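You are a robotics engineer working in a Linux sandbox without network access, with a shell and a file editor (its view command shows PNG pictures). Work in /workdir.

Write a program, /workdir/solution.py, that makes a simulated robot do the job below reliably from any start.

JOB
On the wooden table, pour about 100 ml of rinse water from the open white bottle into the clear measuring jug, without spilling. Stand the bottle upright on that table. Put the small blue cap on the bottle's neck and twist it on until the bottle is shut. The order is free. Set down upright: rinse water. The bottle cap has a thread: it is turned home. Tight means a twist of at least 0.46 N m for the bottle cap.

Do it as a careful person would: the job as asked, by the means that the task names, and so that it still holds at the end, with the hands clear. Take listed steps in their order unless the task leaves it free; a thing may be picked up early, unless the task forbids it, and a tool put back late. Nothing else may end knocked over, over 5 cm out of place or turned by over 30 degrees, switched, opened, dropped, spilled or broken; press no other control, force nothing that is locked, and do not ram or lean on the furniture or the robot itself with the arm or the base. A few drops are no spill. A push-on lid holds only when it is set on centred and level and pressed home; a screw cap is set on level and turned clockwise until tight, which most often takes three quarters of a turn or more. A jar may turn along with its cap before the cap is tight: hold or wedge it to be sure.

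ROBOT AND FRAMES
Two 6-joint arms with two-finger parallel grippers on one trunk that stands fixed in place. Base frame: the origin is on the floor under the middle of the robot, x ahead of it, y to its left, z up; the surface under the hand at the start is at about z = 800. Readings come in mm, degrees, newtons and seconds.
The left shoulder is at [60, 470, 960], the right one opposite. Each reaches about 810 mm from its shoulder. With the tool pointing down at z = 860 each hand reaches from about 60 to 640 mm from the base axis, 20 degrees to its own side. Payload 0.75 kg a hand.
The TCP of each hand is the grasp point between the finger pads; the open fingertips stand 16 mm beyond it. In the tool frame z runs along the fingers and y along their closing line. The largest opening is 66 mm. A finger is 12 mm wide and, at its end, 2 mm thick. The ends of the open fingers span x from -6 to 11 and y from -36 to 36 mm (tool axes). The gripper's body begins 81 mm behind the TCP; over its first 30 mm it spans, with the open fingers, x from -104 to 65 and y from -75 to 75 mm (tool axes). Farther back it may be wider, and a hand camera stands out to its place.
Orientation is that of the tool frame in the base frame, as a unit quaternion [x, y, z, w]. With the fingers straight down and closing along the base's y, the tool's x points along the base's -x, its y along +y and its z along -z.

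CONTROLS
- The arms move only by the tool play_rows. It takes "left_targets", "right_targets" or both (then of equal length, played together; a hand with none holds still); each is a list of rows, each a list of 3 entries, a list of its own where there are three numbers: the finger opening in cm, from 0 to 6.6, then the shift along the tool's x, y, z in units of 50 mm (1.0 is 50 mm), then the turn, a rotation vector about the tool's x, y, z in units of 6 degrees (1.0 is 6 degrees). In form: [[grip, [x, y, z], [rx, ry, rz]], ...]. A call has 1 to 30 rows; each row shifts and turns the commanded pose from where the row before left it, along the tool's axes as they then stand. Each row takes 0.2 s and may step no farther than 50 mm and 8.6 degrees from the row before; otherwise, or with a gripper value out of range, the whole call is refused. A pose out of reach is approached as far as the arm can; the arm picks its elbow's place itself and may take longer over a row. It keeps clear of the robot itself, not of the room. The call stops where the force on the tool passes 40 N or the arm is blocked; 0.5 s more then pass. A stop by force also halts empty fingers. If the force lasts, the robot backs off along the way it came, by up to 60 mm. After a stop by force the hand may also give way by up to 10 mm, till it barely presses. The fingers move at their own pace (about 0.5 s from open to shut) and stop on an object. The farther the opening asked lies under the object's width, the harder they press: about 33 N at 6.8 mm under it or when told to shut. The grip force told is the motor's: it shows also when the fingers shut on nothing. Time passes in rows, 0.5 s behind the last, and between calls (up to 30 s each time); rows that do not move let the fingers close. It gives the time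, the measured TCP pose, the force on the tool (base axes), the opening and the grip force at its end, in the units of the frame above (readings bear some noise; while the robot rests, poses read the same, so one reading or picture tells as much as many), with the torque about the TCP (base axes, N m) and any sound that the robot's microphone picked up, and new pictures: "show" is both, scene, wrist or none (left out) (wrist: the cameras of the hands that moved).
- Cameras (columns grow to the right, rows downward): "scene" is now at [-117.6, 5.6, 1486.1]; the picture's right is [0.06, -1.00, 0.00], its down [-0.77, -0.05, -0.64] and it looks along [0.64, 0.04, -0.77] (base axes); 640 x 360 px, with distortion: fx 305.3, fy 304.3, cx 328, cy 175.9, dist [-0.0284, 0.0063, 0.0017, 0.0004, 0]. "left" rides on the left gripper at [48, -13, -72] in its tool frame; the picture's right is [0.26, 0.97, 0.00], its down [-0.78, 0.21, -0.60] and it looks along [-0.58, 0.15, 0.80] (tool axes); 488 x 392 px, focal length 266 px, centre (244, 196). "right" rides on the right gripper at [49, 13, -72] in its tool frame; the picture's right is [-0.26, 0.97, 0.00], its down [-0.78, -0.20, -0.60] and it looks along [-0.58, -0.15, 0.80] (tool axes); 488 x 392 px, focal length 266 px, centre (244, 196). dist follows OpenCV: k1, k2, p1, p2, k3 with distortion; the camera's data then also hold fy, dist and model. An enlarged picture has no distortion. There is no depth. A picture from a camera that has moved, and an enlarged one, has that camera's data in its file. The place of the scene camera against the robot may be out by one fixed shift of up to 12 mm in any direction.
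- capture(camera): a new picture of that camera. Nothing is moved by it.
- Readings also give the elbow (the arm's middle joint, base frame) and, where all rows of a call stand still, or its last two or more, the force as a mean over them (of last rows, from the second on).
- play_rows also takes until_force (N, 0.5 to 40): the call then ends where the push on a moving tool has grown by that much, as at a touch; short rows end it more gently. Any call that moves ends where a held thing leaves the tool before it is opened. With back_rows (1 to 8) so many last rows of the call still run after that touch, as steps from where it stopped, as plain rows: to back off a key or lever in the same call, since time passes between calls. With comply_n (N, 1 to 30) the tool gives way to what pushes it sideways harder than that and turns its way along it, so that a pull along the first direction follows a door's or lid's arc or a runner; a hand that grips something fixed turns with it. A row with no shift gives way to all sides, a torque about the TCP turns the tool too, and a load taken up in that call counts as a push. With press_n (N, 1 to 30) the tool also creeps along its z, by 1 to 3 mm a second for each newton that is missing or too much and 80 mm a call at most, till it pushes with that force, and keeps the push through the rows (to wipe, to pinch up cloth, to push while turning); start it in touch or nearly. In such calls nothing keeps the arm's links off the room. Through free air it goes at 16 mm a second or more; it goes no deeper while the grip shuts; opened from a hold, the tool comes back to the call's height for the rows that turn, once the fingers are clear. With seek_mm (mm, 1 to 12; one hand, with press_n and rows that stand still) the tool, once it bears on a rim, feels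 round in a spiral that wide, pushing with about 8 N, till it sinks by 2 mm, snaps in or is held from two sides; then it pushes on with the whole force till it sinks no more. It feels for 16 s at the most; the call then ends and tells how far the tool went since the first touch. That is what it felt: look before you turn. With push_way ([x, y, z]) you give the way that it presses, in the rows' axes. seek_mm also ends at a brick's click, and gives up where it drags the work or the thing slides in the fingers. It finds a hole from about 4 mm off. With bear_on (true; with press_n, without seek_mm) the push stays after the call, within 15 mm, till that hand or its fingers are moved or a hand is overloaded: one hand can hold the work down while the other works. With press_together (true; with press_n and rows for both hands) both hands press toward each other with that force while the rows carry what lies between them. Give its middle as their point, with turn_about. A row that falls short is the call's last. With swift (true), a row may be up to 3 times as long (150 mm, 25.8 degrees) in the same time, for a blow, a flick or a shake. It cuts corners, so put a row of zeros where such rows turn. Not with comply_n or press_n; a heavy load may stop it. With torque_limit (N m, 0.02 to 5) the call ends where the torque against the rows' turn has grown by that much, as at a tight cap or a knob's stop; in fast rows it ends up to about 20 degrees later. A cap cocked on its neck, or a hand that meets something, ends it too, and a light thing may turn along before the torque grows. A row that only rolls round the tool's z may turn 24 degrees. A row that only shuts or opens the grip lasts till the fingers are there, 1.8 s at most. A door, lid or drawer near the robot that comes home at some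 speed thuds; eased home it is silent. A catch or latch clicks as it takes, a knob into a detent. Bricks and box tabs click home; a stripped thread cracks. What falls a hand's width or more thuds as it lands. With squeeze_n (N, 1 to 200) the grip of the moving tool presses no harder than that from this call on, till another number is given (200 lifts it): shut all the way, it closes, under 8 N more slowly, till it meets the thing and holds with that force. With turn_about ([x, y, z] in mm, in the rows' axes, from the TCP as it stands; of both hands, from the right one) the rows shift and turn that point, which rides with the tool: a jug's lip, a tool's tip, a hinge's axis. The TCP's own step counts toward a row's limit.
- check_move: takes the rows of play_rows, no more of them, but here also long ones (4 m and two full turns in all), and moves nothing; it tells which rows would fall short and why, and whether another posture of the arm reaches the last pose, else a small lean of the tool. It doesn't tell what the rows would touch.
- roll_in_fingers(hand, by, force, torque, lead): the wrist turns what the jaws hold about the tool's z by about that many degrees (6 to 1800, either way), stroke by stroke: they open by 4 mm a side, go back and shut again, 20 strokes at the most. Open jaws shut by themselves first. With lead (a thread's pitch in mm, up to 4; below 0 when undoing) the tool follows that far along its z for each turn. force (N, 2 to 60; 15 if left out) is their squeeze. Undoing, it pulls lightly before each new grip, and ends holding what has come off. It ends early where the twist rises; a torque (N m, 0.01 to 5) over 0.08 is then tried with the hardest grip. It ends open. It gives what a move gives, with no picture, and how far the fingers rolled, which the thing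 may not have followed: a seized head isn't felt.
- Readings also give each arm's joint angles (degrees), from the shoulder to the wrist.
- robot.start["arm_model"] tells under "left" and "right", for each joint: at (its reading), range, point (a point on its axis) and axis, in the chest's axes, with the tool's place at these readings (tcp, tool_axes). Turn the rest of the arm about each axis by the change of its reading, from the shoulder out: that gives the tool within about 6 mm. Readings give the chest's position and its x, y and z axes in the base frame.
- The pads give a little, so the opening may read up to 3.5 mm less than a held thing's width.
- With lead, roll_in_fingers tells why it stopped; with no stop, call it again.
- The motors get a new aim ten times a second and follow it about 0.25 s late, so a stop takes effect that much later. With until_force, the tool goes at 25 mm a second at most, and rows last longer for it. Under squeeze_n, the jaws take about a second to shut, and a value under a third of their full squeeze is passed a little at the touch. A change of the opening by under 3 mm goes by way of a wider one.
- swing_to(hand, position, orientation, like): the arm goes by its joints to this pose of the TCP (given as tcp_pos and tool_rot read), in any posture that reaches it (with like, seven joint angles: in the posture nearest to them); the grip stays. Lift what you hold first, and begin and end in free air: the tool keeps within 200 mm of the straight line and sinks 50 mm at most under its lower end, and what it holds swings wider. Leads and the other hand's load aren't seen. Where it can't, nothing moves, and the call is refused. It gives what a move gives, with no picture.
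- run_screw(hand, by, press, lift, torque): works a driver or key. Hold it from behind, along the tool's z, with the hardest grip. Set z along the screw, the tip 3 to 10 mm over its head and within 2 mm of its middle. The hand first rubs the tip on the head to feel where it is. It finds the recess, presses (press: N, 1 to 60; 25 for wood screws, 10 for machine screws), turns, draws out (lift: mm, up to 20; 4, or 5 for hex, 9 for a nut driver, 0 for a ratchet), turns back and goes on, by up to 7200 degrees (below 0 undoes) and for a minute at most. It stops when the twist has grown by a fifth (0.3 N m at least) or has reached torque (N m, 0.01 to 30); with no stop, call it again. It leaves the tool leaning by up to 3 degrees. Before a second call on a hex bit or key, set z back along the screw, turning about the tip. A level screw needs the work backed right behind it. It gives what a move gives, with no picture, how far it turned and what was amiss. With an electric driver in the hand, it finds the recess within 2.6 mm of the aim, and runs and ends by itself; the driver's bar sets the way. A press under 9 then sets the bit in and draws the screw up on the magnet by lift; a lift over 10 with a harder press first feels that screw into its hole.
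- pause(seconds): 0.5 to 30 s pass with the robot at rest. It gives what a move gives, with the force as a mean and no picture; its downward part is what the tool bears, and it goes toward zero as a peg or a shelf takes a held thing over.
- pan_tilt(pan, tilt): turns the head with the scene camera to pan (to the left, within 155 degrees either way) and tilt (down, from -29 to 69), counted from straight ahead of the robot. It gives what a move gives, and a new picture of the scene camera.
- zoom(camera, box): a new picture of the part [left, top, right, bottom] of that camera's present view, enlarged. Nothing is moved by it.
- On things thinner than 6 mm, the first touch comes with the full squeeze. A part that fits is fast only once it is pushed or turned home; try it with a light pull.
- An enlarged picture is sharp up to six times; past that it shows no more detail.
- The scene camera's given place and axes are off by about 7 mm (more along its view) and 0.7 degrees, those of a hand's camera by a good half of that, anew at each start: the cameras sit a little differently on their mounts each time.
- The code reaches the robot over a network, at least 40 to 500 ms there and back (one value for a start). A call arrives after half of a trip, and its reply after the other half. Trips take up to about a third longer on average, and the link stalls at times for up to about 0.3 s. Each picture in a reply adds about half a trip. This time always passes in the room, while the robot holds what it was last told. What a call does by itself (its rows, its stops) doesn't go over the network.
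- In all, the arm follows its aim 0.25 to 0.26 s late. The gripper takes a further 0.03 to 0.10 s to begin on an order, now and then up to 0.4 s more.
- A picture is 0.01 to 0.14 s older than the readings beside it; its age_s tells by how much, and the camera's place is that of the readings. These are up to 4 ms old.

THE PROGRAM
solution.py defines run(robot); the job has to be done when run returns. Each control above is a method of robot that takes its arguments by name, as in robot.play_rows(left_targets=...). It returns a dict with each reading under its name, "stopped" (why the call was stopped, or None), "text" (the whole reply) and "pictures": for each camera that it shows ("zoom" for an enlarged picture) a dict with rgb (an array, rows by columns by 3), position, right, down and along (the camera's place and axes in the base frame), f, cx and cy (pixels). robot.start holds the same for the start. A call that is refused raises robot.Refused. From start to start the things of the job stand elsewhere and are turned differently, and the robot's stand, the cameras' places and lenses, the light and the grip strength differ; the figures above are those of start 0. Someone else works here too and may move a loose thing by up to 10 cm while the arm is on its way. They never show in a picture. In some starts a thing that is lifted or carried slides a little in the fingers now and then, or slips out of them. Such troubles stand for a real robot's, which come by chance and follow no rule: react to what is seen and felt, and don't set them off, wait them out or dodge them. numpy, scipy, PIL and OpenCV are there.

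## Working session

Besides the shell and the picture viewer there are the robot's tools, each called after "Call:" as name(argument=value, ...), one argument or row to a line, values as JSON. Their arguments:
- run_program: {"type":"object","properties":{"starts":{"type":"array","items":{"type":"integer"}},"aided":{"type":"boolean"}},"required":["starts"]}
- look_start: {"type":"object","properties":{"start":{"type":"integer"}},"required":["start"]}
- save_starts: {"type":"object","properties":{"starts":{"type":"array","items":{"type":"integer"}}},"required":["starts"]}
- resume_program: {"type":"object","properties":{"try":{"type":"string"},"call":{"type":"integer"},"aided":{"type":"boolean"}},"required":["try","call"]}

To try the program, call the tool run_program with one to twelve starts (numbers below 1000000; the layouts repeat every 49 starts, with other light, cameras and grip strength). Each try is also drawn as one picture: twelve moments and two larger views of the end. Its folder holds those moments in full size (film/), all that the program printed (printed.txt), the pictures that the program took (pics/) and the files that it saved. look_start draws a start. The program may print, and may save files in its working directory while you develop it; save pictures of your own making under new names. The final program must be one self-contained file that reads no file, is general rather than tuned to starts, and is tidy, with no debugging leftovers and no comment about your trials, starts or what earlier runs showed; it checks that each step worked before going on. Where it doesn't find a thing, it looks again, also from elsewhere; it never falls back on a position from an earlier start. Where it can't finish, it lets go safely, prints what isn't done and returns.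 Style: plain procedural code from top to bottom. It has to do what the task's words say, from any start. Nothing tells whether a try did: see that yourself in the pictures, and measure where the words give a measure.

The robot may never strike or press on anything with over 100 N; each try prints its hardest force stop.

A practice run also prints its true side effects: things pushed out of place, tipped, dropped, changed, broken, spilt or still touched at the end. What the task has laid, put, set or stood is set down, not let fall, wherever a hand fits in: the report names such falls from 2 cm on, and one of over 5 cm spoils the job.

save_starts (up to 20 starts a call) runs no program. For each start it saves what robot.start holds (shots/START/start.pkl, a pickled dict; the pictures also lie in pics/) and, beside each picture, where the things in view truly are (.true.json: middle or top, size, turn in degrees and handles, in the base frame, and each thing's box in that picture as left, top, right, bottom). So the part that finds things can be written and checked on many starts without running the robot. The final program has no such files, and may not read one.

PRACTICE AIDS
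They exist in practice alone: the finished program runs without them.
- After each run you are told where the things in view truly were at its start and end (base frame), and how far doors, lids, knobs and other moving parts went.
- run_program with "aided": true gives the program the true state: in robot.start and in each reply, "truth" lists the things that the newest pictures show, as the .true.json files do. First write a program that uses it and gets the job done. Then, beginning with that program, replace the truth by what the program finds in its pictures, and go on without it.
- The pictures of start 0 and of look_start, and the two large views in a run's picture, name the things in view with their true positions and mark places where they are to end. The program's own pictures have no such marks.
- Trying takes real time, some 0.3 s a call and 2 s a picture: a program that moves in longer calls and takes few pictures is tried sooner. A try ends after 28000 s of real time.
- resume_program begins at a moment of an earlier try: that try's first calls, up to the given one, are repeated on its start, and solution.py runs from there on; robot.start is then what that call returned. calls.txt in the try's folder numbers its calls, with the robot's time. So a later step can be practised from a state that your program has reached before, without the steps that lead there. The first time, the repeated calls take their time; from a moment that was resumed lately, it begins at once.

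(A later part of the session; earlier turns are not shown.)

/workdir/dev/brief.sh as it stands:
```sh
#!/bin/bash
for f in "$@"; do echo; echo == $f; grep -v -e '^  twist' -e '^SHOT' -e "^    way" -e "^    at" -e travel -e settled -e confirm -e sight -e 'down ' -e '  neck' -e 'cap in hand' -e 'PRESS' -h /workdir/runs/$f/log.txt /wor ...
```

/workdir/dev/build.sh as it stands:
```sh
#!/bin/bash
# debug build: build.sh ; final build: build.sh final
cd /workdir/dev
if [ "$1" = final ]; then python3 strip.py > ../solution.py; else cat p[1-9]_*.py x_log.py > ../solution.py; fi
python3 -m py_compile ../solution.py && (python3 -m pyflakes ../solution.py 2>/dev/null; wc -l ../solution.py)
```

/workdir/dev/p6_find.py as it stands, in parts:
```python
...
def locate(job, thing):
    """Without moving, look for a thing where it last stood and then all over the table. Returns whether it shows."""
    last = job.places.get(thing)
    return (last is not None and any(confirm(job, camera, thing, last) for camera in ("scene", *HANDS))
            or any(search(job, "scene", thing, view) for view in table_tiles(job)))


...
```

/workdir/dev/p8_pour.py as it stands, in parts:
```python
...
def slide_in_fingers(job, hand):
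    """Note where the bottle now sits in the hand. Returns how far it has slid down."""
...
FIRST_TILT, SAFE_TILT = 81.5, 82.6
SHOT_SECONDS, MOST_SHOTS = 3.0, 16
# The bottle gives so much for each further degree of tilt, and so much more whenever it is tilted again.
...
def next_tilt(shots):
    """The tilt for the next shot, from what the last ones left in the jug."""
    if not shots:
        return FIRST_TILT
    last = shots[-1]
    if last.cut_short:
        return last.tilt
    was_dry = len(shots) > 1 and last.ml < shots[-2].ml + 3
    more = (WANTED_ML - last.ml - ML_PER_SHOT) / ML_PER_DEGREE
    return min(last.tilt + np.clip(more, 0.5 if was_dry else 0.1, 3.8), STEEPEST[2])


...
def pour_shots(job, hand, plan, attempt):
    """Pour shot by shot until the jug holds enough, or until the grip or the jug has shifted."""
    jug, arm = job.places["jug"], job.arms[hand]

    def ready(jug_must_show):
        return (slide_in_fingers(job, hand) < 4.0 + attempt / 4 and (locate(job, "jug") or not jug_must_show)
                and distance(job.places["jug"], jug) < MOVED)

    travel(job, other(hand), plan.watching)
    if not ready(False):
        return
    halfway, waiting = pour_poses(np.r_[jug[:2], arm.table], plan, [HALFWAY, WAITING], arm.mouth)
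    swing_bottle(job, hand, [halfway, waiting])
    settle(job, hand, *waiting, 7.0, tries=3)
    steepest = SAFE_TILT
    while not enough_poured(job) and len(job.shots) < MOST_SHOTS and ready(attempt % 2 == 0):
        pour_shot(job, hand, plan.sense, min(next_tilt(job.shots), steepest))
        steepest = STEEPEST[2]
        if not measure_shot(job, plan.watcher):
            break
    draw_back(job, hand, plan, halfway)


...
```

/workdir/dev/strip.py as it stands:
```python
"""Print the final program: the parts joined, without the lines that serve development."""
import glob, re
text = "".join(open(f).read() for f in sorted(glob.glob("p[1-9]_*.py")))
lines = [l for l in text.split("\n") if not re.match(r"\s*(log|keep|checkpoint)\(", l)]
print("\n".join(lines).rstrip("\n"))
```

Call:
run_program(
  starts=[51,52,56,67,69,78,30,48],
  aided=true,
)

```text
start 51: the program ran to its end; ended at 323 s after 195 calls; force stops 0; side effects: none; picture: runs/058_start51/film.png
truly, at the start (base frame, mm): rinse water bottle middle [347.0, 49.0, 894.0], turned 135.0 degrees; measuring jug middle [423.0, -133.0, 872.0], turned 52.0 degrees; ring stand top [950.0, 150.0, 800.0], turned -90.0 degrees
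truly, at the end (base frame, mm): rinse water bottle middle [371.0, 125.0, 894.0], turned 130.0 degrees; measuring jug middle [423.0, -133.0, 872.0], turned 52.0 degrees; ring stand top [950.0, 150.0, 800.0], turned -90.0 degrees; bottle cap middle [371.0, 125.0, 984.0], turned -19.0 degrees
up 5
shut
cpu 38 wall 339 calls 195

start 52: the program ran to its end; ended at 402 s after 217 calls; force stops 0; side effects: none; picture: runs/058_start52/film.png
truly, at the start (base frame, mm): rinse water bottle middle [418.0, -10.0, 894.0], turned 25.0 degrees; measuring jug middle [433.0, -254.0, 872.0], turned 154.0 degrees; ring stand top [900.0, 50.0, 800.0], turned -90.0 degrees; bottle cap middle [470.0, 180.0, 808.0], turned -90.0 degrees
truly, at the end (base frame, mm): rinse water bottle middle [322.0, 88.0, 894.0], turned 26.0 degrees; measuring jug middle [433.0, -254.0, 872.0], turned 154.0 degrees; ring stand top [900.0, 50.0, 800.0], turned -90.0 degrees; bottle cap middle [322.0, 88.0, 984.0], turned -6.0 degrees
up 5
shut
cpu 46 wall 402 calls 217

start 56: the program ran to its end; ended at 357 s after 223 calls; force stops 0; side effects: none; picture: runs/058_start56/film.png
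truly, at the start (base frame, mm): rinse water bottle middle [581.0, 84.0, 894.0], turned -117.0 degrees; measuring jug middle [610.0, -126.0, 872.0], turned -81.0 degrees; ring stand top [1000.0, 100.0, 800.0], turned -90.0 degrees; bottle cap middle [570.0, 230.0, 808.0], turned -90.0 degrees
truly, at the end (base frame, mm): rinse water bottle middle [415.0, 163.0, 894.0], turned -121.0 degrees; measuring jug middle [610.0, -126.0, 872.0], turned -81.0 degrees; ring stand top [1000.0, 100.0, 800.0], turned -90.0 degrees; bottle cap middle [415.0, 163.0, 984.0], turned 2.0 degrees
up 5
shut
cpu 44 wall 361 calls 223

start 67: the program ran to its end; ended at 376 s after 224 calls; force stops 0; side effects: none; picture: runs/058_start67/film.png
truly, at the start (base frame, mm): rinse water bottle middle [562.0, 71.0, 894.0], turned -119.0 degrees; measuring jug middle [568.0, -130.0, 872.0], turned 107.0 degrees; ring stand top [1000.0, 50.0, 800.0], turned -90.0 degrees
truly, at the end (base frame, mm): rinse water bottle middle [419.0, 158.0, 894.0], turned -121.0 degrees; measuring jug middle [568.0, -130.0, 872.0], turned 107.0 degrees; ring stand top [1000.0, 50.0, 800.0], turned -90.0 degrees; bottle cap middle [419.0, 158.0, 984.0], turned 60.0 degrees
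up 9
shut
cpu 42 wall 370 calls 224

start 69: the program ran to its end; ended at 462 s after 251 calls; force stops 0; side effects: none; picture: runs/058_start69/film.png
truly, at the start (base frame, mm): rinse water bottle middle [517.0, 59.0, 894.0], turned -129.0 degrees; measuring jug middle [500.0, -133.0, 872.0], turned -111.0 degrees; ring stand top [1000.0, 50.0, 800.0], turned -90.0 degrees
truly, at the end (base frame, mm): rinse water bottle middle [423.0, 156.0, 894.0], turned -138.0 degrees; measuring jug middle [500.0, -133.0, 872.0], turned -111.0 degrees; ring stand top [1000.0, 50.0, 800.0], turned -90.0 degrees; bottle cap middle [423.0, 156.0, 984.0], turned 49.0 degrees
up 5
shut
cpu 42 wall 440 calls 251

start 78: the program ran to its end; ended at 457 s after 249 calls; force stops 0; side effects: none; picture: runs/058_start78/film.png
truly, at the start (base frame, mm): rinse water bottle middle [466.0, -21.0, 894.0], turned 149.0 degrees; measuring jug middle [512.0, -192.0, 872.0], turned -62.0 degrees; ring stand top [1000.0, 50.0, 800.0], turned -90.0 degrees
truly, at the end (base frame, mm): rinse water bottle middle [424.0, 159.0, 894.0], turned 145.0 degrees; measuring jug middle [512.0, -192.0, 872.0], turned -62.0 degrees; ring stand top [1000.0, 50.0, 800.0], turned -90.0 degrees; bottle cap middle [424.0, 159.0, 984.0], turned 3.0 degrees
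up 5
shut
cpu 46 wall 445 calls 249

start 30: the program ran to its end; ended at 371 s after 207 calls; force stops 0; side effects: none; picture: runs/058_start30/film.png
truly, at the start (base frame, mm): rinse water bottle middle [581.0, 148.0, 894.0], turned -32.0 degrees; measuring jug middle [685.0, -135.0, 872.0], turned -124.0 degrees; ring stand top [1000.0, 100.0, 800.0], turned -90.0 degrees; bottle cap middle [570.0, 230.0, 808.0], turned -90.0 degrees
truly, at the end (base frame, mm): rinse water bottle middle [424.0, 162.0, 894.0], turned -38.0 degrees; measuring jug middle [685.0, -135.0, 872.0], turned -124.0 degrees; ring stand top [1000.0, 100.0, 800.0], turned -90.0 degrees; bottle cap middle [424.0, 162.0, 984.0], turned -9.0 degrees
up 9
shut
cpu 38 wall 358 calls 207

start 48: the program ran to its end; ended at 485 s after 256 calls; force stops 0; side effects: none; picture: runs/058_start48/film.png
truly, at the start (base frame, mm): rinse water bottle middle [584.0, 28.0, 894.0], turned 10.0 degrees; measuring jug middle [582.0, -121.0, 872.0], turned 178.0 degrees; ring stand top [1000.0, 50.0, 800.0], turned -90.0 degrees
truly, at the end (base frame, mm): rinse water bottle middle [424.0, 155.0, 894.0], turned 4.0 degrees; measuring jug middle [582.0, -121.0, 872.0], turned 178.0 degrees; ring stand top [1000.0, 50.0, 800.0], turned -90.0 degrees; bottle cap middle [424.0, 155.0, 984.0], turned -23.0 degrees
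up 5
shut
cpu 47 wall 441 calls 256
```

```bash
cd /workdir; dev/build.sh; for s in 51 52 56 67 69 78 30 48; do echo == $s; grep -e 'cap plan' -e 'seated?' -e deeper -e twisted -e STOPPED -e holding -e '^move' -e DROPPED -e final runs/058_start$s/log.txt | sed -e 's/namespace//g; s/array//g; s/\([0-9]\.[0-9][0-9]\)[0-9]*/\1/g; s/  */ /g' | cut -c1-140;  grep '  twist' runs/058_start$s/log.txt | tail -1; done
```

```text
1813 ../solution.py
== 51
move 0.0 (ease=0.91, hand='left', grip=(ease=1.0, place=([359.64, 49.04, 800. ]), yaw=-114.55), end=(ease=0.91, place=([384.89, 120. , 800. 
cap plan (ease=0.93, hold=(ease=0.87, place=([384.18 , 120.36, 800. ]), yaw=31.22), grip=(ease=1.0, hand='left', yaw=128.00, lean=0)) 175.9
holding right 56.2 7.0 0.2
holding right 56.0 6.3 0.6 203.1
seated? [-0.9 0.4 -9.2] [0.2 0. ] 250.3
deeper [382.43 125.49 976.22 0.40 -0.13]
twisted 0.91 267.0
final 0.66 [-1.4 -0.2 -2.1] [ 1.9 -7.6]
  twist 267.0 0.92 [-0.13, 0.15, -0.54] 36.0 54.6 [380.  124.1 991.9] 941.5
== 52
move 0.0 (ease=0.99, hand='right', grip=(ease=1.0, place=([415.49, -11.17, 800. ]), yaw=12.23), end=(ease=1.0, place=([317.53, 80. , 800. ])
cap plan (ease=1, hold=(ease=1.0, place=([318.37 , 83.79, 800. ]), yaw=24.98), grip=(ease=0.92, hand='left', yaw=114.42, lean=0)) 217.2
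holding right 53.2 8.6 0.2
holding right 53.3 8.0 -0.1 244.7
seated? [-0.4 -0.2 -8.3] [-4.9 -1.1] 302.0
seated? [-0.8 0.2 -8.5] [-3.4 -0.3] 319.2
deeper [319.70 85.97 982.82 10.55 4.56]
twisted 0.84 267.0
final 0.68 [-0.9 -0. -0.1] [ 0.8 -3.7]
  twist 267.0 0.84 [-0.13, 0.03, -0.55] 36.2 52.3 [318.2  90.4 996.9] 950.1
== 56
move 0.0 (ease=0.89, hand='left', grip=(ease=1.0, place=([579.91, 78.13, 800. ]), yaw=-67.00), end=(ease=0.89, place=([411.08, 160. , 800. ]
cap plan (ease=0.88, hold=(ease=0.59, place=([414.83, 158.82, 800. ]), yaw=80.56), grip=(ease=0.64, hand='left', yaw=124.29, lean=0)) 184.2
holding right 50.6 6.9 3.9
holding right 49.4 9.1 4.5 209.7
seated? [-0.7 0.4 -8.7] [ 0.1 -3.5] 264.6
seated? [ 0.9 0.1 -8.5] [ 0.1 -3.3] 285.0
deeper [414.52 158.13 979.75 6.86 5.78]
twisted 0.85 272.0
final 0.72 [-0.9 -0.4 -1.7] [ 1.6 -7.4]
  twist 272.0 0.86 [-0.01, 0.03, -0.55] 35.8 49.0 [414.1 160.  993.2] 950.9
== 67
move 0.0 (ease=0.78, hand='left', grip=(ease=1.0, place=([561.26, 72.94, 800. ]), yaw=-78.38), end=(ease=0.79, place=([418.59, 160. , 800. ]
cap plan (ease=0.88, hold=(ease=0.59, place=([414.63, 157.47, 800. ]), yaw=80.52), grip=(ease=0.61, hand='left', yaw=70.40, lean=0)) 230.8
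holding right 55.0 7.6 -2.2
holding right 55.0 8.2 -1.8 253.3
seated? [-0.5 0.4 -8.8] [1.2 0.3] 297.3
deeper [418.84 157.30 979.94 1.01 0.11 ]
twisted 0.87 267.0
final 0.66 [-0.5 -0. -1.6] [ 1.6 -4.5]
  twist 267.0 0.88 [0.15, 0.07, -0.54] 36.3 54.5 [417.8 157.8 996.3] 944.6
== 69
move 0.0 (ease=0.79, hand='left', grip=(ease=1.0, place=([519.58, 60.88, 800. ]), yaw=-91.67), end=(ease=0.79, place=([423.40, 160. , 800. ]
cap plan (ease=0.84, hold=(ease=0.58, place=([421.79, 154.90, 800. ]), yaw=39.93), grip=(ease=0.77, hand='left', yaw=70.38, lean=0)) 264.7
holding right 53.3 6.6 2.8
holding right 51.4 5.4 5.1 303.8
seated? [ 0.1 -0.3 -6.7] [ 0.6 -0.5] 369.8
deeper [424.48 156.04 978.46 1.14 0.08]
twisted 0.87 282.0
final 0.64 [-0.7 -0. -1.3] [ 1.9 -5. ]
  twist 282.0 0.88 [-0.09, 0.08, -0.6] 36.1 46.9 [424.3 158.  995.1] 953.0
== 78
move 0.0 (ease=0.85, hand='left', grip=(ease=1.0, place=([460.73, -19.91, 800. ]), yaw=-90.71), end=(ease=0.85, place=([414.63, 160. , 800. 
STOPPED left stopped in row 10 (left hand): the held thing left the tool; the commanded pose is now the 185.2 [-12.5, 8.7, 2.1] [ 28.2 29.2 
DROPPED 185.2
move 0.0 (ease=0.84, hand='left', grip=(ease=1.0, place=([451.75, 5.13, 800. ]), yaw=-99.87), end=(ease=0.85, place=([414.63, 160. , 800. ])
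cap plan (ease=0.86, hold=(ease=0.57, place=([415.22, 158.73, 800. ]), yaw=40.53), grip=(ease=0.31, hand='left', yaw=120.01, lean=0)) 261.6
holding right 53.5 4.7 1.9
holding right 52.3 5.6 3.4 304.5
seated? [-1. 0.4 -8.9] [0.6 1.2] 373.0
deeper [420.23 158.36 979.17 0.59 0.54]
twisted 0.85 272.0
final 0.66 [-0.7 0.1 -1.6] [ 1.9 -5.3]
  twist 272.0 0.86 [-0.19, 0.25, -0.37] 36.1 51.4 [420.8 160.4 995.4] 943.4
== 30
move 0.0 (ease=0.77, hand='left', grip=(ease=1.0, place=([582.76, 144.95, 800. ]), yaw=-71.87), end=(ease=0.77, place=([418.46, 160. , 800. 
cap plan (ease=0.75, hold=(ease=0.50, place=([423.73, 158.17, 800. ]), yaw=39.92), grip=(ease=0.62, hand='left', yaw=124.35, lean=0)) 194.0
holding right 52.9 6.1 -0.3
holding right 52.7 5.5 0.5 225.5
seated? [-0.6 0.4 -9.5] [1.3 0.9] 290.1
deeper [424.66 156.20 980.18 0.45 0.02]
twisted 0.85 286.0
final 0.69 [-0.7 -0.2 -2. ] [ 1.7 -6. ]
  twist 286.0 0.86 [-0.04, 0.13, -0.5] 36.5 51.1 [424.5 158.1 995.9] 950.1
== 48
move 0.0 (ease=0.55, hand='left', grip=(ease=0.82, place=([591.05 , 25.57, 800. ]), yaw=-69.92), end=(ease=0.78, place=([422.61, 160. , 800.
cap plan (ease=0.64, hold=(ease=0.59, place=([425.22, 149.96, 800. ]), yaw=79.49), grip=(ease=0.71, hand='left', yaw=124.47, lean=0)) 277.5
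holding right 52.5 9.8 1.5
holding right 51.9 8.3 2.1 314.0
seated? [ 2.3 -1.8 -4.2] [10.3 -3.1] 369.7
seated? [ 0.1 0. -8.3] [1.2 1.7] 393.5
deeper [430.58 147.80 983.49 10.75 -1.07]
twisted 0.92 301.0
final 0.67 [-0.6 -0.1 -1.1] [ 1.3 -5.1]
  twist 301.0 0.92 [-0.07, 0.04, -0.88] 36.1 47.5 [430.1 153.1 996.5] 951.8
```

Call:
run_program(
  starts=[61,62,63,64,65,66,68,70,71,72,73,74],
)

```text
start 61: the program ran to its end; ended at 525 s after 274 calls; force stops 0; side effects: none; picture: runs/059_start61/film.png
truly, at the start (base frame, mm): rinse water bottle middle [626.0, -32.0, 894.0], turned 175.0 degrees; measuring jug middle [498.0, -166.0, 872.0], turned -87.0 degrees; ring stand top [850.0, 50.0, 800.0], turned -90.0 degrees; bottle cap middle [420.0, 180.0, 808.0], turned -90.0 degrees
truly, at the end (base frame, mm): rinse water bottle middle [317.0, 86.0, 894.0], turned 171.0 degrees; measuring jug middle [498.0, -166.0, 872.0], turned -87.0 degrees; ring stand top [850.0, 50.0, 800.0], turned -90.0 degrees; bottle cap middle [317.0, 86.0, 984.0], turned -2.0 degrees
Done: about 100 ml are poured, the bottle stands upright and its cap is tight.
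cpu 63 wall 871 calls 274

start 62: the program ran to its end; ended at 389 s after 232 calls; force stops 0; side effects: none; picture: runs/059_start62/film.png
truly, at the start (base frame, mm): rinse water bottle middle [482.0, -24.0, 894.0], turned 76.0 degrees; measuring jug middle [428.0, -195.0, 872.0], turned 154.0 degrees; ring stand top [900.0, 100.0, 800.0], turned -90.0 degrees; bottle cap middle [470.0, 230.0, 808.0], turned -90.0 degrees
truly, at the end (base frame, mm): rinse water bottle middle [325.0, 85.0, 894.0], turned 94.0 degrees; measuring jug middle [428.0, -195.0, 872.0], turned 154.0 degrees; ring stand top [900.0, 100.0, 800.0], turned -90.0 degrees; bottle cap middle [325.0, 85.0, 984.0], turned -7.0 degrees
Done: about 108 ml are poured, the bottle stands upright and its cap is tight.
cpu 46 wall 752 calls 232

start 63: the program ran to its end; ended at 687 s after 346 calls; force stops 0; side effects: none; picture: runs/059_start63/film.png
truly, at the start (base frame, mm): rinse water bottle middle [536.0, 79.0, 894.0], turned -85.0 degrees; measuring jug middle [670.0, -219.0, 872.0], turned -153.0 degrees; ring stand top [850.0, 50.0, 800.0], turned -90.0 degrees; bottle cap middle [420.0, 180.0, 808.0], turned -90.0 degrees
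truly, at the end (base frame, mm): rinse water bottle middle [315.0, 90.0, 894.0], turned -75.0 degrees; measuring jug middle [670.0, -219.0, 872.0], turned -153.0 degrees; ring stand top [850.0, 50.0, 800.0], turned -90.0 degrees; bottle cap middle [315.0, 90.0, 984.0], turned 7.0 degrees
Done: about 105 ml are poured, the bottle stands upright and its cap is tight.
cpu 71 wall 1071 calls 346

start 64: the program ran to its end; ended at 609 s after 367 calls; force stops 0; side effects: none; picture: runs/059_start64/film.png
truly, at the start (base frame, mm): rinse water bottle middle [453.0, 149.0, 894.0], turned -51.0 degrees; measuring jug middle [384.0, -107.0, 872.0], turned 149.0 degrees; ring stand top [850.0, 150.0, 800.0], turned -90.0 degrees; bottle cap middle [420.0, 280.0, 808.0], turned -90.0 degrees
truly, at the end (base frame, mm): rinse water bottle middle [394.0, 119.0, 894.0], turned -51.0 degrees; measuring jug middle [384.0, -107.0, 872.0], turned 149.0 degrees; ring stand top [850.0, 150.0, 800.0], turned -90.0 degrees; bottle cap middle [394.0, 119.0, 984.0], turned 5.0 degrees
Done: about 101 ml are poured, the bottle stands upright and its cap is tight.
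cpu 59 wall 937 calls 367

start 65: the program ran to its end; ended at 385 s after 231 calls; force stops 0; side effects: none; picture: runs/059_start65/film.png
truly, at the start (base frame, mm): rinse water bottle middle [461.0, 34.0, 894.0], turned -179.0 degrees; measuring jug middle [608.0, -298.0, 872.0], turned -116.0 degrees; ring stand top [900.0, 50.0, 800.0], turned -90.0 degrees; bottle cap middle [470.0, 180.0, 808.0], turned -90.0 degrees
truly, at the end (base frame, mm): rinse water bottle middle [322.0, 93.0, 894.0], turned -177.0 degrees; measuring jug middle [608.0, -298.0, 872.0], turned -116.0 degrees; ring stand top [900.0, 50.0, 800.0], turned -90.0 degrees; bottle cap middle [322.0, 93.0, 984.0], turned -2.0 degrees
Done: about 106 ml are poured, the bottle stands upright and its cap is tight.
cpu 46 wall 704 calls 231

start 66: the program ran to its end; ended at 669 s after 376 calls; force stops 0; side effects: none; picture: runs/059_start66/film.png
truly, at the start (base frame, mm): rinse water bottle middle [333.0, 88.0, 894.0], turned -170.0 degrees; measuring jug middle [411.0, -171.0, 872.0], turned 73.0 degrees; ring stand top [950.0, 100.0, 800.0], turned -90.0 degrees; bottle cap middle [520.0, 230.0, 808.0], turned -90.0 degrees
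truly, at the end (base frame, mm): rinse water bottle middle [372.0, 122.0, 894.0], turned -163.0 degrees; measuring jug middle [411.0, -171.0, 872.0], turned 73.0 degrees; ring stand top [950.0, 100.0, 800.0], turned -90.0 degrees; bottle cap middle [372.0, 122.0, 984.0], turned -18.0 degrees
Done: about 108 ml are poured, the bottle stands upright and its cap is tight.
cpu 58 wall 1004 calls 376

start 68: the program ran to its end; ended at 558 s after 284 calls; force stops 0; side effects: none; picture: runs/059_start68/film.png
truly, at the start (base frame, mm): rinse water bottle middle [341.0, 59.0, 894.0], turned 61.0 degrees; measuring jug middle [405.0, -296.0, 872.0], turned -110.0 degrees; ring stand top [950.0, 50.0, 800.0], turned -90.0 degrees; bottle cap middle [520.0, 180.0, 808.0], turned -90.0 degrees
truly, at the end (base frame, mm): rinse water bottle middle [374.0, 120.0, 894.0], turned 49.0 degrees; measuring jug middle [405.0, -296.0, 872.0], turned -110.0 degrees; ring stand top [950.0, 50.0, 800.0], turned -90.0 degrees; bottle cap middle [374.0, 120.0, 984.0], turned -2.0 degrees
Done: about 102 ml are poured, the bottle stands upright and its cap is tight.
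cpu 57 wall 938 calls 284

start 70: the program ran to its end; ended at 709 s after 427 calls; force stops 0; side effects: none; picture: runs/059_start70/film.png
truly, at the start (base frame, mm): rinse water bottle middle [584.0, 75.0, 894.0], turned 132.0 degrees; measuring jug middle [473.0, -119.0, 872.0], turned 121.0 degrees; ring stand top [850.0, 50.0, 800.0], turned -90.0 degrees; bottle cap middle [420.0, 180.0, 808.0], turned -90.0 degrees
truly, at the end (base frame, mm): rinse water bottle middle [324.0, 93.0, 894.0], turned 118.0 degrees; measuring jug middle [473.0, -119.0, 872.0], turned 122.0 degrees; ring stand top [850.0, 50.0, 800.0], turned -90.0 degrees; bottle cap middle [324.0, 93.0, 984.0], turned -4.0 degrees
Done: about 104 ml are poured, the bottle stands upright and its cap is tight.
cpu 67 wall 1213 calls 427

start 71: the program ran to its end; ended at 450 s after 226 calls; force stops 0; side effects: none; picture: runs/059_start71/film.png
truly, at the start (base frame, mm): rinse water bottle middle [458.0, 121.0, 894.0], turned 20.0 degrees; measuring jug middle [585.0, -40.0, 872.0], turned -9.0 degrees; ring stand top [1000.0, 100.0, 800.0], turned -90.0 degrees; bottle cap middle [570.0, 230.0, 808.0], turned -90.0 degrees
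truly, at the end (base frame, mm): rinse water bottle middle [425.0, 154.0, 894.0], turned 19.0 degrees; measuring jug middle [585.0, -40.0, 872.0], turned -9.0 degrees; ring stand top [1000.0, 100.0, 800.0], turned -90.0 degrees; bottle cap middle [425.0, 154.0, 984.0], turned 7.0 degrees
Done: about 94 ml are poured, the bottle stands upright and its cap is tight.
cpu 45 wall 772 calls 226

start 72: the program ran to its end; ended at 503 s after 307 calls; force stops 0; side effects: none; picture: runs/059_start72/film.png
truly, at the start (base frame, mm): rinse water bottle middle [577.0, 103.0, 894.0], turned 17.0 degrees; measuring jug middle [570.0, -80.0, 872.0], turned -39.0 degrees; ring stand top [900.0, 50.0, 800.0], turned -90.0 degrees; bottle cap middle [470.0, 180.0, 808.0], turned -90.0 degrees
truly, at the end (base frame, mm): rinse water bottle middle [328.0, 84.0, 894.0], turned 24.0 degrees; measuring jug middle [570.0, -80.0, 872.0], turned -39.0 degrees; ring stand top [900.0, 50.0, 800.0], turned -90.0 degrees; bottle cap middle [328.0, 84.0, 984.0], turned 3.0 degrees
Done: about 97 ml are poured, the bottle stands upright and its cap is tight.
cpu 57 wall 865 calls 307

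start 73: the program ran to its end; ended at 519 s after 288 calls; force stops 0; side effects: none; picture: runs/059_start73/film.png
truly, at the start (base frame, mm): rinse water bottle middle [672.0, 144.0, 894.0], turned -173.0 degrees; measuring jug middle [545.0, -217.0, 872.0], turned -120.0 degrees; ring stand top [900.0, 50.0, 800.0], turned -90.0 degrees; bottle cap middle [470.0, 180.0, 808.0], turned -90.0 degrees
truly, at the end (base frame, mm): rinse water bottle middle [378.0, 124.0, 894.0], turned -162.0 degrees; measuring jug middle [545.0, -217.0, 872.0], turned -120.0 degrees; ring stand top [900.0, 50.0, 800.0], turned -90.0 degrees; bottle cap middle [378.0, 124.0, 984.0], turned 51.0 degrees
Done: about 104 ml are poured, the bottle stands upright and its cap is tight.
cpu 49 wall 944 calls 288

start 74: the program ran to its end; ended at 419 s after 222 calls; force stops 0; side effects: none; picture: runs/059_start74/film.png
truly, at the start (base frame, mm): rinse water bottle middle [627.0, 181.0, 894.0], turned -39.0 degrees; measuring jug middle [474.0, -52.0, 872.0], turned -40.0 degrees; ring stand top [950.0, 100.0, 800.0], turned -90.0 degrees; bottle cap middle [520.0, 230.0, 808.0], turned -90.0 degrees
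truly, at the end (base frame, mm): rinse water bottle middle [373.0, 115.0, 894.0], turned -57.0 degrees; measuring jug middle [474.0, -52.0, 872.0], turned -40.0 degrees; ring stand top [950.0, 100.0, 800.0], turned -90.0 degrees; bottle cap middle [373.0, 115.0, 984.0], turned -4.0 degrees
Done: about 109 ml are poured, the bottle stands upright and its cap is tight.
cpu 45 wall 723 calls 222
```

```bash
cd /workdir; dev/brief.sh 059_start63 059_start64 059_start66 059_start70 059_start72 | grep -v -e calibrated -e '^cpu' -e holding | cut -c1-260
```

```text
== 059_start63

pour plan (ease=0.69, hand='right', grip=(ease=0.68, place=([536.42, 76.13, 800. ]), yaw=68.89), end=(place=([ 537.89, -140.38, 800. ]), yaw=62.40, sense=-1, watcher='left', , ease=0.98)) 157.9
gripped right 30.0 32.7 192.2 [1.4|30.0] c0d [2.1|30.0] c1 [3.7|30.0] c1 [3.7|30.0] c2 [3.6|30.0] c3 [3.6|30.0] [3.6|30.0] SW SW [4.3|29.9]
 draw back 1.0 1.0 SW SW [4.3|29.9]
pour plan (ease=0.97, hand='right', grip=(ease=1.0, place=([ 550.46, -133.49, 800. ]), yaw=54.45), end=(place=([ 537.38, -142.94, 800. ]), yaw=62.18, sense=-1, watcher='left', , ease=0.98)) 263.3
gripped right 30.4 32.7 294.4 [-0.4|30.4] c0 [0.1|30.4] c0 [0.1|30.4] c1 [0.1|30.4] [0.1|30.4] SW SW [3.8|29.3]
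 tilted 81.5 82.05 [-35.4 14.6 238.7] 29.3 29.3 329.8 L=18.4 L=18.5 [3.6|29.3]
 tilted 85.85 85.55 [-36.2 15. 237.4] 29.3 29.3 345.8 L=83.4 L=83.9 [3.8|29.3]
 tilted 86.19 86.15 [-34.8 13.5 236.7] 29.3 29.2 363.9 L=104.4 L=104.9
 draw back 1.0 1.0 SW SW
stand (ease=0.96, hand='right', grip=(ease=1.0, place=([ 537.38, -142.94, 800. ]), yaw=62.18), end=(ease=0.99, place=([313.91, 80. , 800. ]), yaw=85.21)) c0 [8.7|27.9]
CHECKPOINT poured call 196 clock 407.0 cpu 45 wall 782
move 0.0 (ease=0.99, hand='right', grip=(ease=1.0, place=([ 544.77, -145.32, 800. ]), yaw=13.81), end=(ease=1.0, place=([313.91, 80. , 800. ]), yaw=15.21))
gripped right 30.6 33.6 478.3 [-0.4|30.6] c0 [-0.1|30.7] c0 [-0.1|30.7] c1 [-0.0|30.6] c2 [0.0|30.6] c3 [-0.0|30.6] c4 [0.0|30.6]
cap plan (ease=1, hold=(ease=1.0, place=([316.05, 80.46, 800. ]), yaw=25.05), grip=(ease=0.93, hand='left', yaw=110.98, lean=0)) 527.2
cap gripped 36.2 583.7
seated? [ 0.2 0.2 -8.4] [-0. 0.4] 610.9
CHECKPOINT seated call 308 clock 610.9 cpu 70 wall 994
twisted 0.78 262.0
final 0.7 [-1.1 -0.1 -1.4] [ 1. -5.3]
Done: about 105 ml are poured, the bottle stands upright and its cap is tight.
== 059_start64

pour plan (ease=0.98, hand='left', grip=(ease=1.0, place=([455.22, 144.03 , 800. ]), yaw=-19.51), end=(place=([450.65, 31.41, 800. ]), yaw=-20.35, sense=-1, watcher='right', , ease=0.98)) 138.5
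gripped left 30.5 33.3 167.2 [-0.8|30.5] c0 [-0.7|30.5] c0 [-0.7|30.5] c1 [-0.7|30.5]
DROPPED 175.8
STOPPED left stopped in row 1 (left hand): the held thing left the tool; the commanded pose is now the 176.6 [0.7, 0.1, 0.2] [ 60.7 28.7 102.6 -128.4 57.5 -37.4]
pour plan (ease=0.98, hand='left', grip=(ease=1.0, place=([454.47, 40.90, 800. ]), yaw=-17.40), end=(place=([450.65, 31.41, 800. ]), yaw=-20.35, sense=-1, watcher='right', , ease=0.98)) 190.2
gripped left 30.3 33.0 212.7 [0.2|30.3] c0 [0.5|30.3] c0 [0.4|30.3] c1 [0.4|30.3] [0.5|30.3] SW SW [7.7|29.1]
 draw back 1.0 1.0 SW SW [7.8|29.0]
pour plan (ease=0.97, hand='left', grip=(ease=1.0, place=([460.57, 24.39 , 800. ]), yaw=-28.04), end=(place=([450.65, 31.41, 800. ]), yaw=-20.35, sense=-1, watcher='right', , ease=0.98)) 265.5
gripped left 30.4 33.2 285.9 [-0.1|30.4] c0 [0.6|30.4] c0 [27.7|30.3]
STOPPED left stopped in row 2 (left hand): the held thing left the tool; the commanded pose is now the 291.0 [-1.0, 1.2, 0.0] [ 57. 27.4 104.1 -140.7 51.7 -29.6]
DROPPED 291.0
pour plan (ease=0.97, hand='left', grip=(ease=1.0, place=([463.84, 23.30, 800. ]), yaw=-27.88), end=(place=([450.65, 31.41, 800. ]), yaw=-20.35, sense=-1, watcher='right', , ease=0.98)) 305.6
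gripped left 30.5 33.3 328.3 [-1.0|30.5] c0 [-0.8|30.5] c0 [-0.8|30.5] c1 [-0.8|30.5] [-0.9|30.5] SW
STOPPED left stopped in row 10 (left hand): the held thing left the tool; the commanded pose is now the 346.2 [6.9, -17.3, -3.5] [ 69.8 36.2 79.8 -111.4 56.5 -126.3]
DROPPED 346.2
pour plan (ease=0.97, hand='left', grip=(ease=1.0, place=([460.95, 53.80, 800. ]), yaw=-16.06), end=(place=([450.65, 31.41, 800. ]), yaw=-20.35, sense=-1, watcher='right', , ease=0.98)) 366.6
gripped left 30.1 33.0 388.0 [-1.1|30.1] c0 [-0.4|30.1] c0 [-0.4|30.1] c1 [-0.4|30.1] [-0.5|30.1] SW SW [0.6|30.0]
 tilted 81.5 81.52 [ 12.2 37. 242.8] 30.0 30.0 412.2 L=45.5 L=45.4 [0.5|30.0]
 tilted 84.8 85.16 [ 11.5 36.3 242.1] 30.0 30.0 425.9 L=100.9 L=100.7
 draw back 1.0 1.0 SW SW
stand (ease=0.69, hand='left', grip=(ease=1.0, place=([450.65, 31.41, 800. ]), yaw=-20.35), end=(ease=0.70, place=([394.19, 120. , 800. ]), yaw=-16.32)) c0 [0.7|29.9] c1 [0.7|29.9] c2 [0.7|29.9]
CHECKPOINT poured call 272 clock 464.2 cpu 47 wall 784
cap plan (ease=0.49, hold=(ease=0.86, place=([395.48, 112.57, 800. ]), yaw=30.06), grip=(ease=1.0, hand='left', yaw=121.78, lean=0)) 472.5
cap gripped 35.6 518.3
seated? [-0.2 -0.2 -9. ] [-0. 0.9] 541.3
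CHECKPOINT seated call 327 clock 541.3 cpu 58 wall 876
twisted 0.97 272.0
final 0.67 [-0.8 0.1 -1.4] [ 1.1 -5.2]
Done: about 101 ml are poured, the bottle stands upright and its cap is tight.
== 059_start66

pour plan (ease=0.78, hand='right', grip=(ease=1.0, place=([329.61, 91.75, 800. ]), yaw=24.36), end=(place=([376.88, -22.65 , 800. ]), yaw=10.04, sense=-1, watcher='left', , ease=0.80)) 147.7
gripped right 30.1 33.1 180.4 [-0.0|30.1] c0 [0.3|30.1] c0 [0.4|30.1] c1 [0.4|30.1] c2 [0.4|30.1] [0.5|30.1] SW SW [7.8|28.8]
 draw back 1.0 0.90 SW SW [8.1|28.8]
pour plan (ease=0.79, hand='right', grip=(ease=1.0, place=([381.34, -27.38, 800. ]), yaw=4.01), end=(place=([376.88, -22.65 , 800. ]), yaw=10.04, sense=-1, watcher='left', , ease=0.80)) 241.1
gripped right 29.7 33.2 264.9 [0.8|29.7] c0 [0.8|29.7] c0 [0.8|29.7] c1 [0.9|29.7] [0.8|29.7]
STOPPED right stopped in row 12 (right hand): the held thing left the tool; the commanded pose is now th 281.1 [-3.2, -11.5, 2.1] [ 71.6 22.5 105.3 -110.3 69.6 -13.5]
DROPPED 281.1
pour plan (ease=0.79, hand='right', grip=(ease=1.0, place=([375.90, 0.85, 800. ]), yaw=6.14), end=(place=([376.91, -22.74, 800. ]), yaw=10.03, sense=-1, watcher='left', , ease=0.80)) 300.4
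gripped right 30.2 32.3 323.8 [0.5|30.2] c0 [0.9|30.2] c0 [0.8|30.2] c1 [0.9|30.2] [0.9|30.2] SW SW [1.5|30.2]
 tilted 81.5 81.71 [ -8.4 34.8 238.9] 30.2 30.2 351.7 L=44.1 L=44.4 [1.5|30.0]
 tilted 85.07 85.4 [-11.7 35.1 241.8] 30.0 30.0 367.9 L=108.4 L=107.6
 draw back 1.0 0.88 SW SW
stand (ease=0.80, hand='right', grip=(ease=1.0, place=([376.91, -22.74, 800. ]), yaw=10.03), end=(ease=0.84, place=([366.27, 120. , 800. ]), yaw=42.56)) c0 [2.2|29.7] c1 [8.0|28.7]
CHECKPOINT poured call 212 clock 406.4 cpu 43 wall 741
move 0.0 (ease=0.99, hand='left', grip=(ease=1.0, place=([372.00 , 47.80, 800. ]), yaw=-123.53), end=(ease=1.0, place=([366.27, 120. , 800. ]), yaw=-118.81))
gripped left 29.6 32.8 433.8 [1.9|29.6] c0 [2.0|29.6]
DROPPED 438.7
STOPPED left stopped in row 2 (left hand): the held thing left the tool; the commanded pose is now the 439.8 [2.0, -1.1, 0.9] [31.4 39.3 80.9 89.2 90.5 61.6]
move 0.0 (ease=0.99, hand='left', grip=(ease=1.0, place=([370.53, 49.91, 800. ]), yaw=-123.52), end=(ease=1.0, place=([366.27, 120. , 800. ]), yaw=-118.81))
gripped left 30.3 32.8 469.6 [-0.2|30.3] c0 [-0.1|30.3] c0 [-0.1|30.3] c1 [-0.1|30.3]
cap plan (ease=1, hold=(ease=0.91, place=([365.12, 119.09, 800. ]), yaw=32.61), grip=(ease=0.88, hand='left', yaw=122.84, lean=0)) 496.9
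cap gripped 36.3 560.5
seated? [-1.4 0.8 -8.9] [0.7 1.1] 590.2
CHECKPOINT seated call 333 clock 590.2 cpu 57 wall 927
twisted 0.91 287.0
final 0.64 [-0.7 -0.2 -1.1] [ 1.5 -4.4]
Done: about 108 ml are poured, the bottle stands upright and its cap is tight.
== 059_start70

move 0.20 (ease=0.69, hand='left', grip=(ease=1.0, place=([585.26, 72.08, 800. ]), yaw=-67.14), end=(ease=0.70, place=([512.81, 80. , 800. ]), yaw=-70.73))
gripped left 30.4 32.9 165.1 [-1.1|30.4] c0 [-0.4|30.3] c0 [-0.4|30.3] c1 [-0.4|30.3]
pour plan (ease=0.69, hand='right', grip=(ease=0.63, place=([518.27, 76.72, 800. ]), yaw=20.02), end=(place=([427.35 , 17.70, 800. ]), yaw=18.75, sense=-1, watcher='left', , ease=0.98)) 191.9
gripped right 29.9 33.1 211.3 [-1.1|29.9] c0d [0.1|29.9] c1 [4.0|29.8] c1 [3.7|29.8] c2 [3.3|29.8] [3.2|29.8] SW SW [4.1|30.0]
 tilted 81.5 81.63 [-12.9 32.7 240.4] 30.0 30.0 243.8 L=31.0 L=30.8 [4.2|30.0]
 tilted 85.43 85.29 [-14.2 31.4 242.3] 30.0 29.9 257.9 L=91.4 L=90.5 [4.3|29.9]
 draw back 1.0 -0.08 SW SW [13.8|27.7]
pour plan (ease=0.96, hand='right', grip=(ease=1.0, place=([448.90, 19.13, 800. ]), yaw=11.51), end=(place=([428.03, 17.59, 800. ]), yaw=18.70, sense=-1, watcher='left', , ease=0.98)) 301.9
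gripped right 29.9 33.2 327.9 [-1.2|29.9] c0 [-0.4|29.6] c0 [-0.4|29.6] c1 [-0.5|29.6] [-0.5|29.6] SW SW [9.5|28.5]
 draw back 1.0 -0.02 SW SW [9.8|28.3]
pour plan (ease=0.97, hand='right', grip=(ease=1.0, place=([437.36, 13.01, 800. ]), yaw=12.00), end=(place=([428.06, 17.53, 800. ]), yaw=18.70, sense=-1, watcher='left', , ease=0.98)) 387.9
gripped right 30.0 32.7 411.4 [-0.4|30.0] c0 [0.2|29.8] c0 [0.2|29.8] c1 [0.1|29.8] [0.1|29.8] SW SW [2.7|29.7]
 tilted 82.6 82.64 [-11.1 34.9 239.1] 29.7 29.7 440.6 L=91.2 L=91.3 [2.6|29.7]
 tilted 83.14 82.84 [-11.4 34.2 242.2] 29.7 29.7 454.9 L=90.5 L=90.5 [2.8|29.7]
 tilted 83.34 83.22 [-11.2 34.1 244.2] 29.7 29.7 468.9 L=90.7 L=89.8 [2.7|29.7]
 tilted 83.72 83.54 [-11.3 33. 246. ] 29.7 29.7 483.2 L=90.3 L=90.5 [3.0|29.7]
 tilted 84.04 84.0 [-11.7 33.1 246.2] 29.7 29.7 497.4 L=91.7 L=91.6 [3.2|29.7]
 tilted 84.5 84.78 [-11.5 33.1 246.8] 29.7 29.7 511.8 L=93.4 L=93.5 [3.5|29.7]
 tilted 85.28 85.21 [-11.3 32.6 248.5] 29.7 29.7 526.4 L=104.3 L=104.0
 draw back 1.0 -0.05 SW SW
stand (ease=0.99, hand='right', grip=(ease=1.0, place=([428.06, 17.53, 800. ]), yaw=18.70), end=(ease=1.0, place=([312.81, 80. , 800. ]), yaw=15.31)) c0 [4.0|29.2] c1 [6.4|28.9] c2 [6.5|28.9]
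CHECKPOINT poured call 337 clock 568.9 cpu 59 wall 1054
cap plan (ease=1, hold=(ease=1.0, place=([323.66 , 85.41, 800. ]), yaw=24.60), grip=(ease=0.61, hand='left', yaw=110.97, lean=0)) 576.8
cap gripped 36.0 617.6
seated? [-0.4 -0.8 -9.4] [-0.9 0.6] 640.7
CHECKPOINT seated call 387 clock 640.7 cpu 67 wall 1141
twisted 0.89 272.0
final 0.67 [-0.9 -0.1 -0.4] [ 1. -4.3]
Done: about 104 ml are poured, the bottle stands upright and its cap is tight.
== 059_start72

move 0.29 (ease=0.89, hand='left', grip=(ease=1.0, place=([573.55, 106.46, 800. ]), yaw=-75.29), end=(ease=0.89, place=([396.87, 120. , 800. ]), yaw=-76.09))
gripped left 30.5 33.2 160.5 [-1.2|30.5] c0 [-1.0|30.5]
DROPPED 164.8
STOPPED left stopped in row 1 (left hand): the held thing left the tool; the commanded pose is now the 165.6 [-1.4, 1.1, 0.2] [ 20.5 38.6 82.5 111.2 58.6 50.1]
move 0.29 (ease=0.89, hand='left', grip=(ease=1.0, place=([577.16, 103.98, 800. ]), yaw=-75.28), end=(ease=0.89, place=([396.87, 120. , 800. ]), yaw=-76.09))
gripped left 30.6 32.5 196.7 [-0.8|30.6] c0 [-0.5|30.6] c0 [-0.4|30.6] c1 [7.1|29.1] c2 [7.2|29.1]
pour plan (ease=0.88, hand='right', grip=(ease=0.81, place=([395.95, 118.65, 800. ]), yaw=80.28), end=(place=([397.37, -37.52, 800. ]), yaw=79.13, sense=-1, watcher='left', , ease=0.98)) 225.2
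gripped right 30.1 32.3 243.6 [-0.1|30.1] c0 [0.4|30.1]
STOPPED right stopped in row 6 (right hand): the held thing left the tool; the commanded pose is now the 248.7 [-1.3, -3.3, 0.3] [ 51.5 38.4 82.4 136.3 41. 35.9]
DROPPED 248.7
pour plan (ease=0.88, hand='right', grip=(ease=0.81, place=([395.36, 117.86, 800. ]), yaw=80.29), end=(place=([397.37, -37.52, 800. ]), yaw=79.13, sense=-1, watcher='left', , ease=0.98)) 260.9
gripped right 30.0 32.6 278.4 [1.1|30.0] c0 [1.8|30.0] c0 [1.9|30.0] c1 [1.8|30.0] c2 [1.8|30.0] [1.8|30.0] SW SW [2.3|30.0]
 tilted 81.5 81.31 [-35.9 7.7 236. ] 30.0 29.9 308.2 L=44.5 L=46.8 [2.4|29.9]
 tilted 84.57 84.34 [-35.5 8.7 235.6] 29.9 29.9 321.8 L=97.1 L=97.0
 draw back 1.0 1.0 SW SW
stand (ease=0.98, hand='right', grip=(ease=1.0, place=([397.37, -37.52, 800. ]), yaw=79.13), end=(ease=0.99, place=([316.87, 80. , 800. ]), yaw=84.96)) c0 [2.5|29.9] c1 [2.5|29.9] c2 [2.5|29.9]
CHECKPOINT poured call 208 clock 361.0 cpu 51 wall 697
cap plan (ease=1, hold=(ease=1.0, place=([323.13, 82.19, 800. ]), yaw=24.52), grip=(ease=1.0, hand='left', yaw=114.71, lean=0)) 367.5
cap gripped 36.2 414.9
seated? [-0.4 0.3 -8. ] [-0.2 0.6] 439.1
CHECKPOINT seated call 269 clock 439.1 cpu 57 wall 802
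twisted 0.82 262.0
final 0.69 [-0.8 -0.1 -0.6] [ 0.8 -4. ]
Done: about 97 ml are poured, the bottle stands upright and its cap is tight.
```

```bash
cd /workdir/dev; python3 - <<'E'
def sub(f,a,b):
    s=open(f).read(); assert s.count(a)==1,(f,a,s.count(a)); open(f,'w').write(s.replace(a,b))
sub('p8_pour.py',"SHOT_SECONDS, MOST_SHOTS = 3.0, 16","SHOT_SECONDS, MOST_SHOTS = 3.0, 24")
sub('p8_pour.py',"0.5 if was_dry else 0.1","0.7 if was_dry else 0.1")
sub('p8_pour.py','''    def ready(jug_must_show):
        return (slide_in_fingers(job, hand) < 4.0 + attempt / 4 and (locate(job, "jug") or not jug_must_show)
''','''    def ready(most_slide, jug_must_show):
        return (slide_in_fingers(job, hand) < most_slide + attempt / 4 and (locate(job, "jug") or not jug_must_show)
''')
sub('p8_pour.py',"    if not ready(False):","    if not ready(3.0, False):")
sub('p8_pour.py',"ready(attempt % 2 == 0):","ready(4.2, attempt % 2 == 0):")
E
python3 strip.py > /tmp/f.py; awk 'length>120{print NR": "$0}' /tmp/f.py; python3 - <<'E'
import ast,collections
src=open('/tmp/f.py').read(); t=ast.parse(src)
loads=collections.Counter(n.id for n in ast.walk(t) if isinstance(n,ast.Name) and isinstance(n.ctx,ast.Load))
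for n in t.body:
    if isinstance(n,(ast.FunctionDef,ast.ClassDef)) and not loads[n.name]: print('unused def',n.name)
    if isinstance(n,ast.Assign):
        for m in ast.walk(n):
            if isinstance(m,ast.Name) and isinstance(m.ctx,ast.Store) and not loads[m.id]: print('unused const',m.id)
import builtins
glob={m.id for n in t.body if isinstance(n,ast.Assign) for m in ast.walk(n) if isinstance(m,ast.Name) and isinstance(m.ctx,ast.Store)}|{n.name for n in t.body if isinstance(n,(ast.FunctionDef,ast.ClassDef))}|{a.asname or a.name for n in t.body if isinstance(n,(ast.Import,ast.ImportFrom)) for a in n.names}|set(dir(builtins))
for f in t.body:
    if isinstance(f,ast.FunctionDef):
        st={m.id for m in ast.walk(f) if isinstance(m,ast.Name) and isinstance(m.ctx,ast.Store)}|{a.arg for m in ast.walk(f) if isinstance(m,ast.arguments) for a in m.args+([m.vararg] if m.vararg else [])+([m.kwarg] if m.kwarg else [])}|{m.name for m in ast.walk(f) if isinstance(m,(ast.FunctionDef,ast.ExceptHandler)) and m is not f and m.name}
        ld={m.id for m in ast.walk(f) if isinstance(m,ast.Name) and isinstance(m.ctx,ast.Load)}
        if st-ld-{'_'}: print(f.name,'unused',st-ld-{'_'})
        if ld-st-glob: print(f.name,'undefined',ld-st-glob)
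        if (st&glob)-set(dir(builtins)): print(f.name,'shadows',(st&glob)-set(dir(builtins)))
E
```

```text
813:         view = moved(least_squares(lambda x: np.r_[(project(moved(x), points) - pixels).ravel(), x[:3] / 20, x[3:] / 100],
1093:             score = min(ease(job, hand, side_approach(plan.place, yaw), posts), ease(job, hand, poses, posts, HELD_MOUTH))
1109:                                     * (1 - abs(grip.yaw - end.yaw) / 600), hand=hand, grip=grip, end=end) for end in ends]
1276:     """Move the bottle if its place has little merit, from 0 to 1, and there is a better one. Returns whether it tried."""
1407:                 measure_shot(job, "scene") or look_around(job, job.places["jug"], lambda hand: measure_shot(job, hand))):
1417:             return easiest(best_carry(job, hand, side_grips(job, hand, place), ways[hand]) for hand in HANDS if ways[hand])
1518:     """Find all three things, and bring the cap to where a hand can grip it from straight above if it lies farther off."""
unused const CAP_HEIGHT
joint_path shadows {'a'}
settle shadows {'distance'}
outline shadows {'run'}
distance shadows {'a'}
match_grain shadows {'search', 'a'}
register shadows {'search'}
survey_posture shadows {'roll'}
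```

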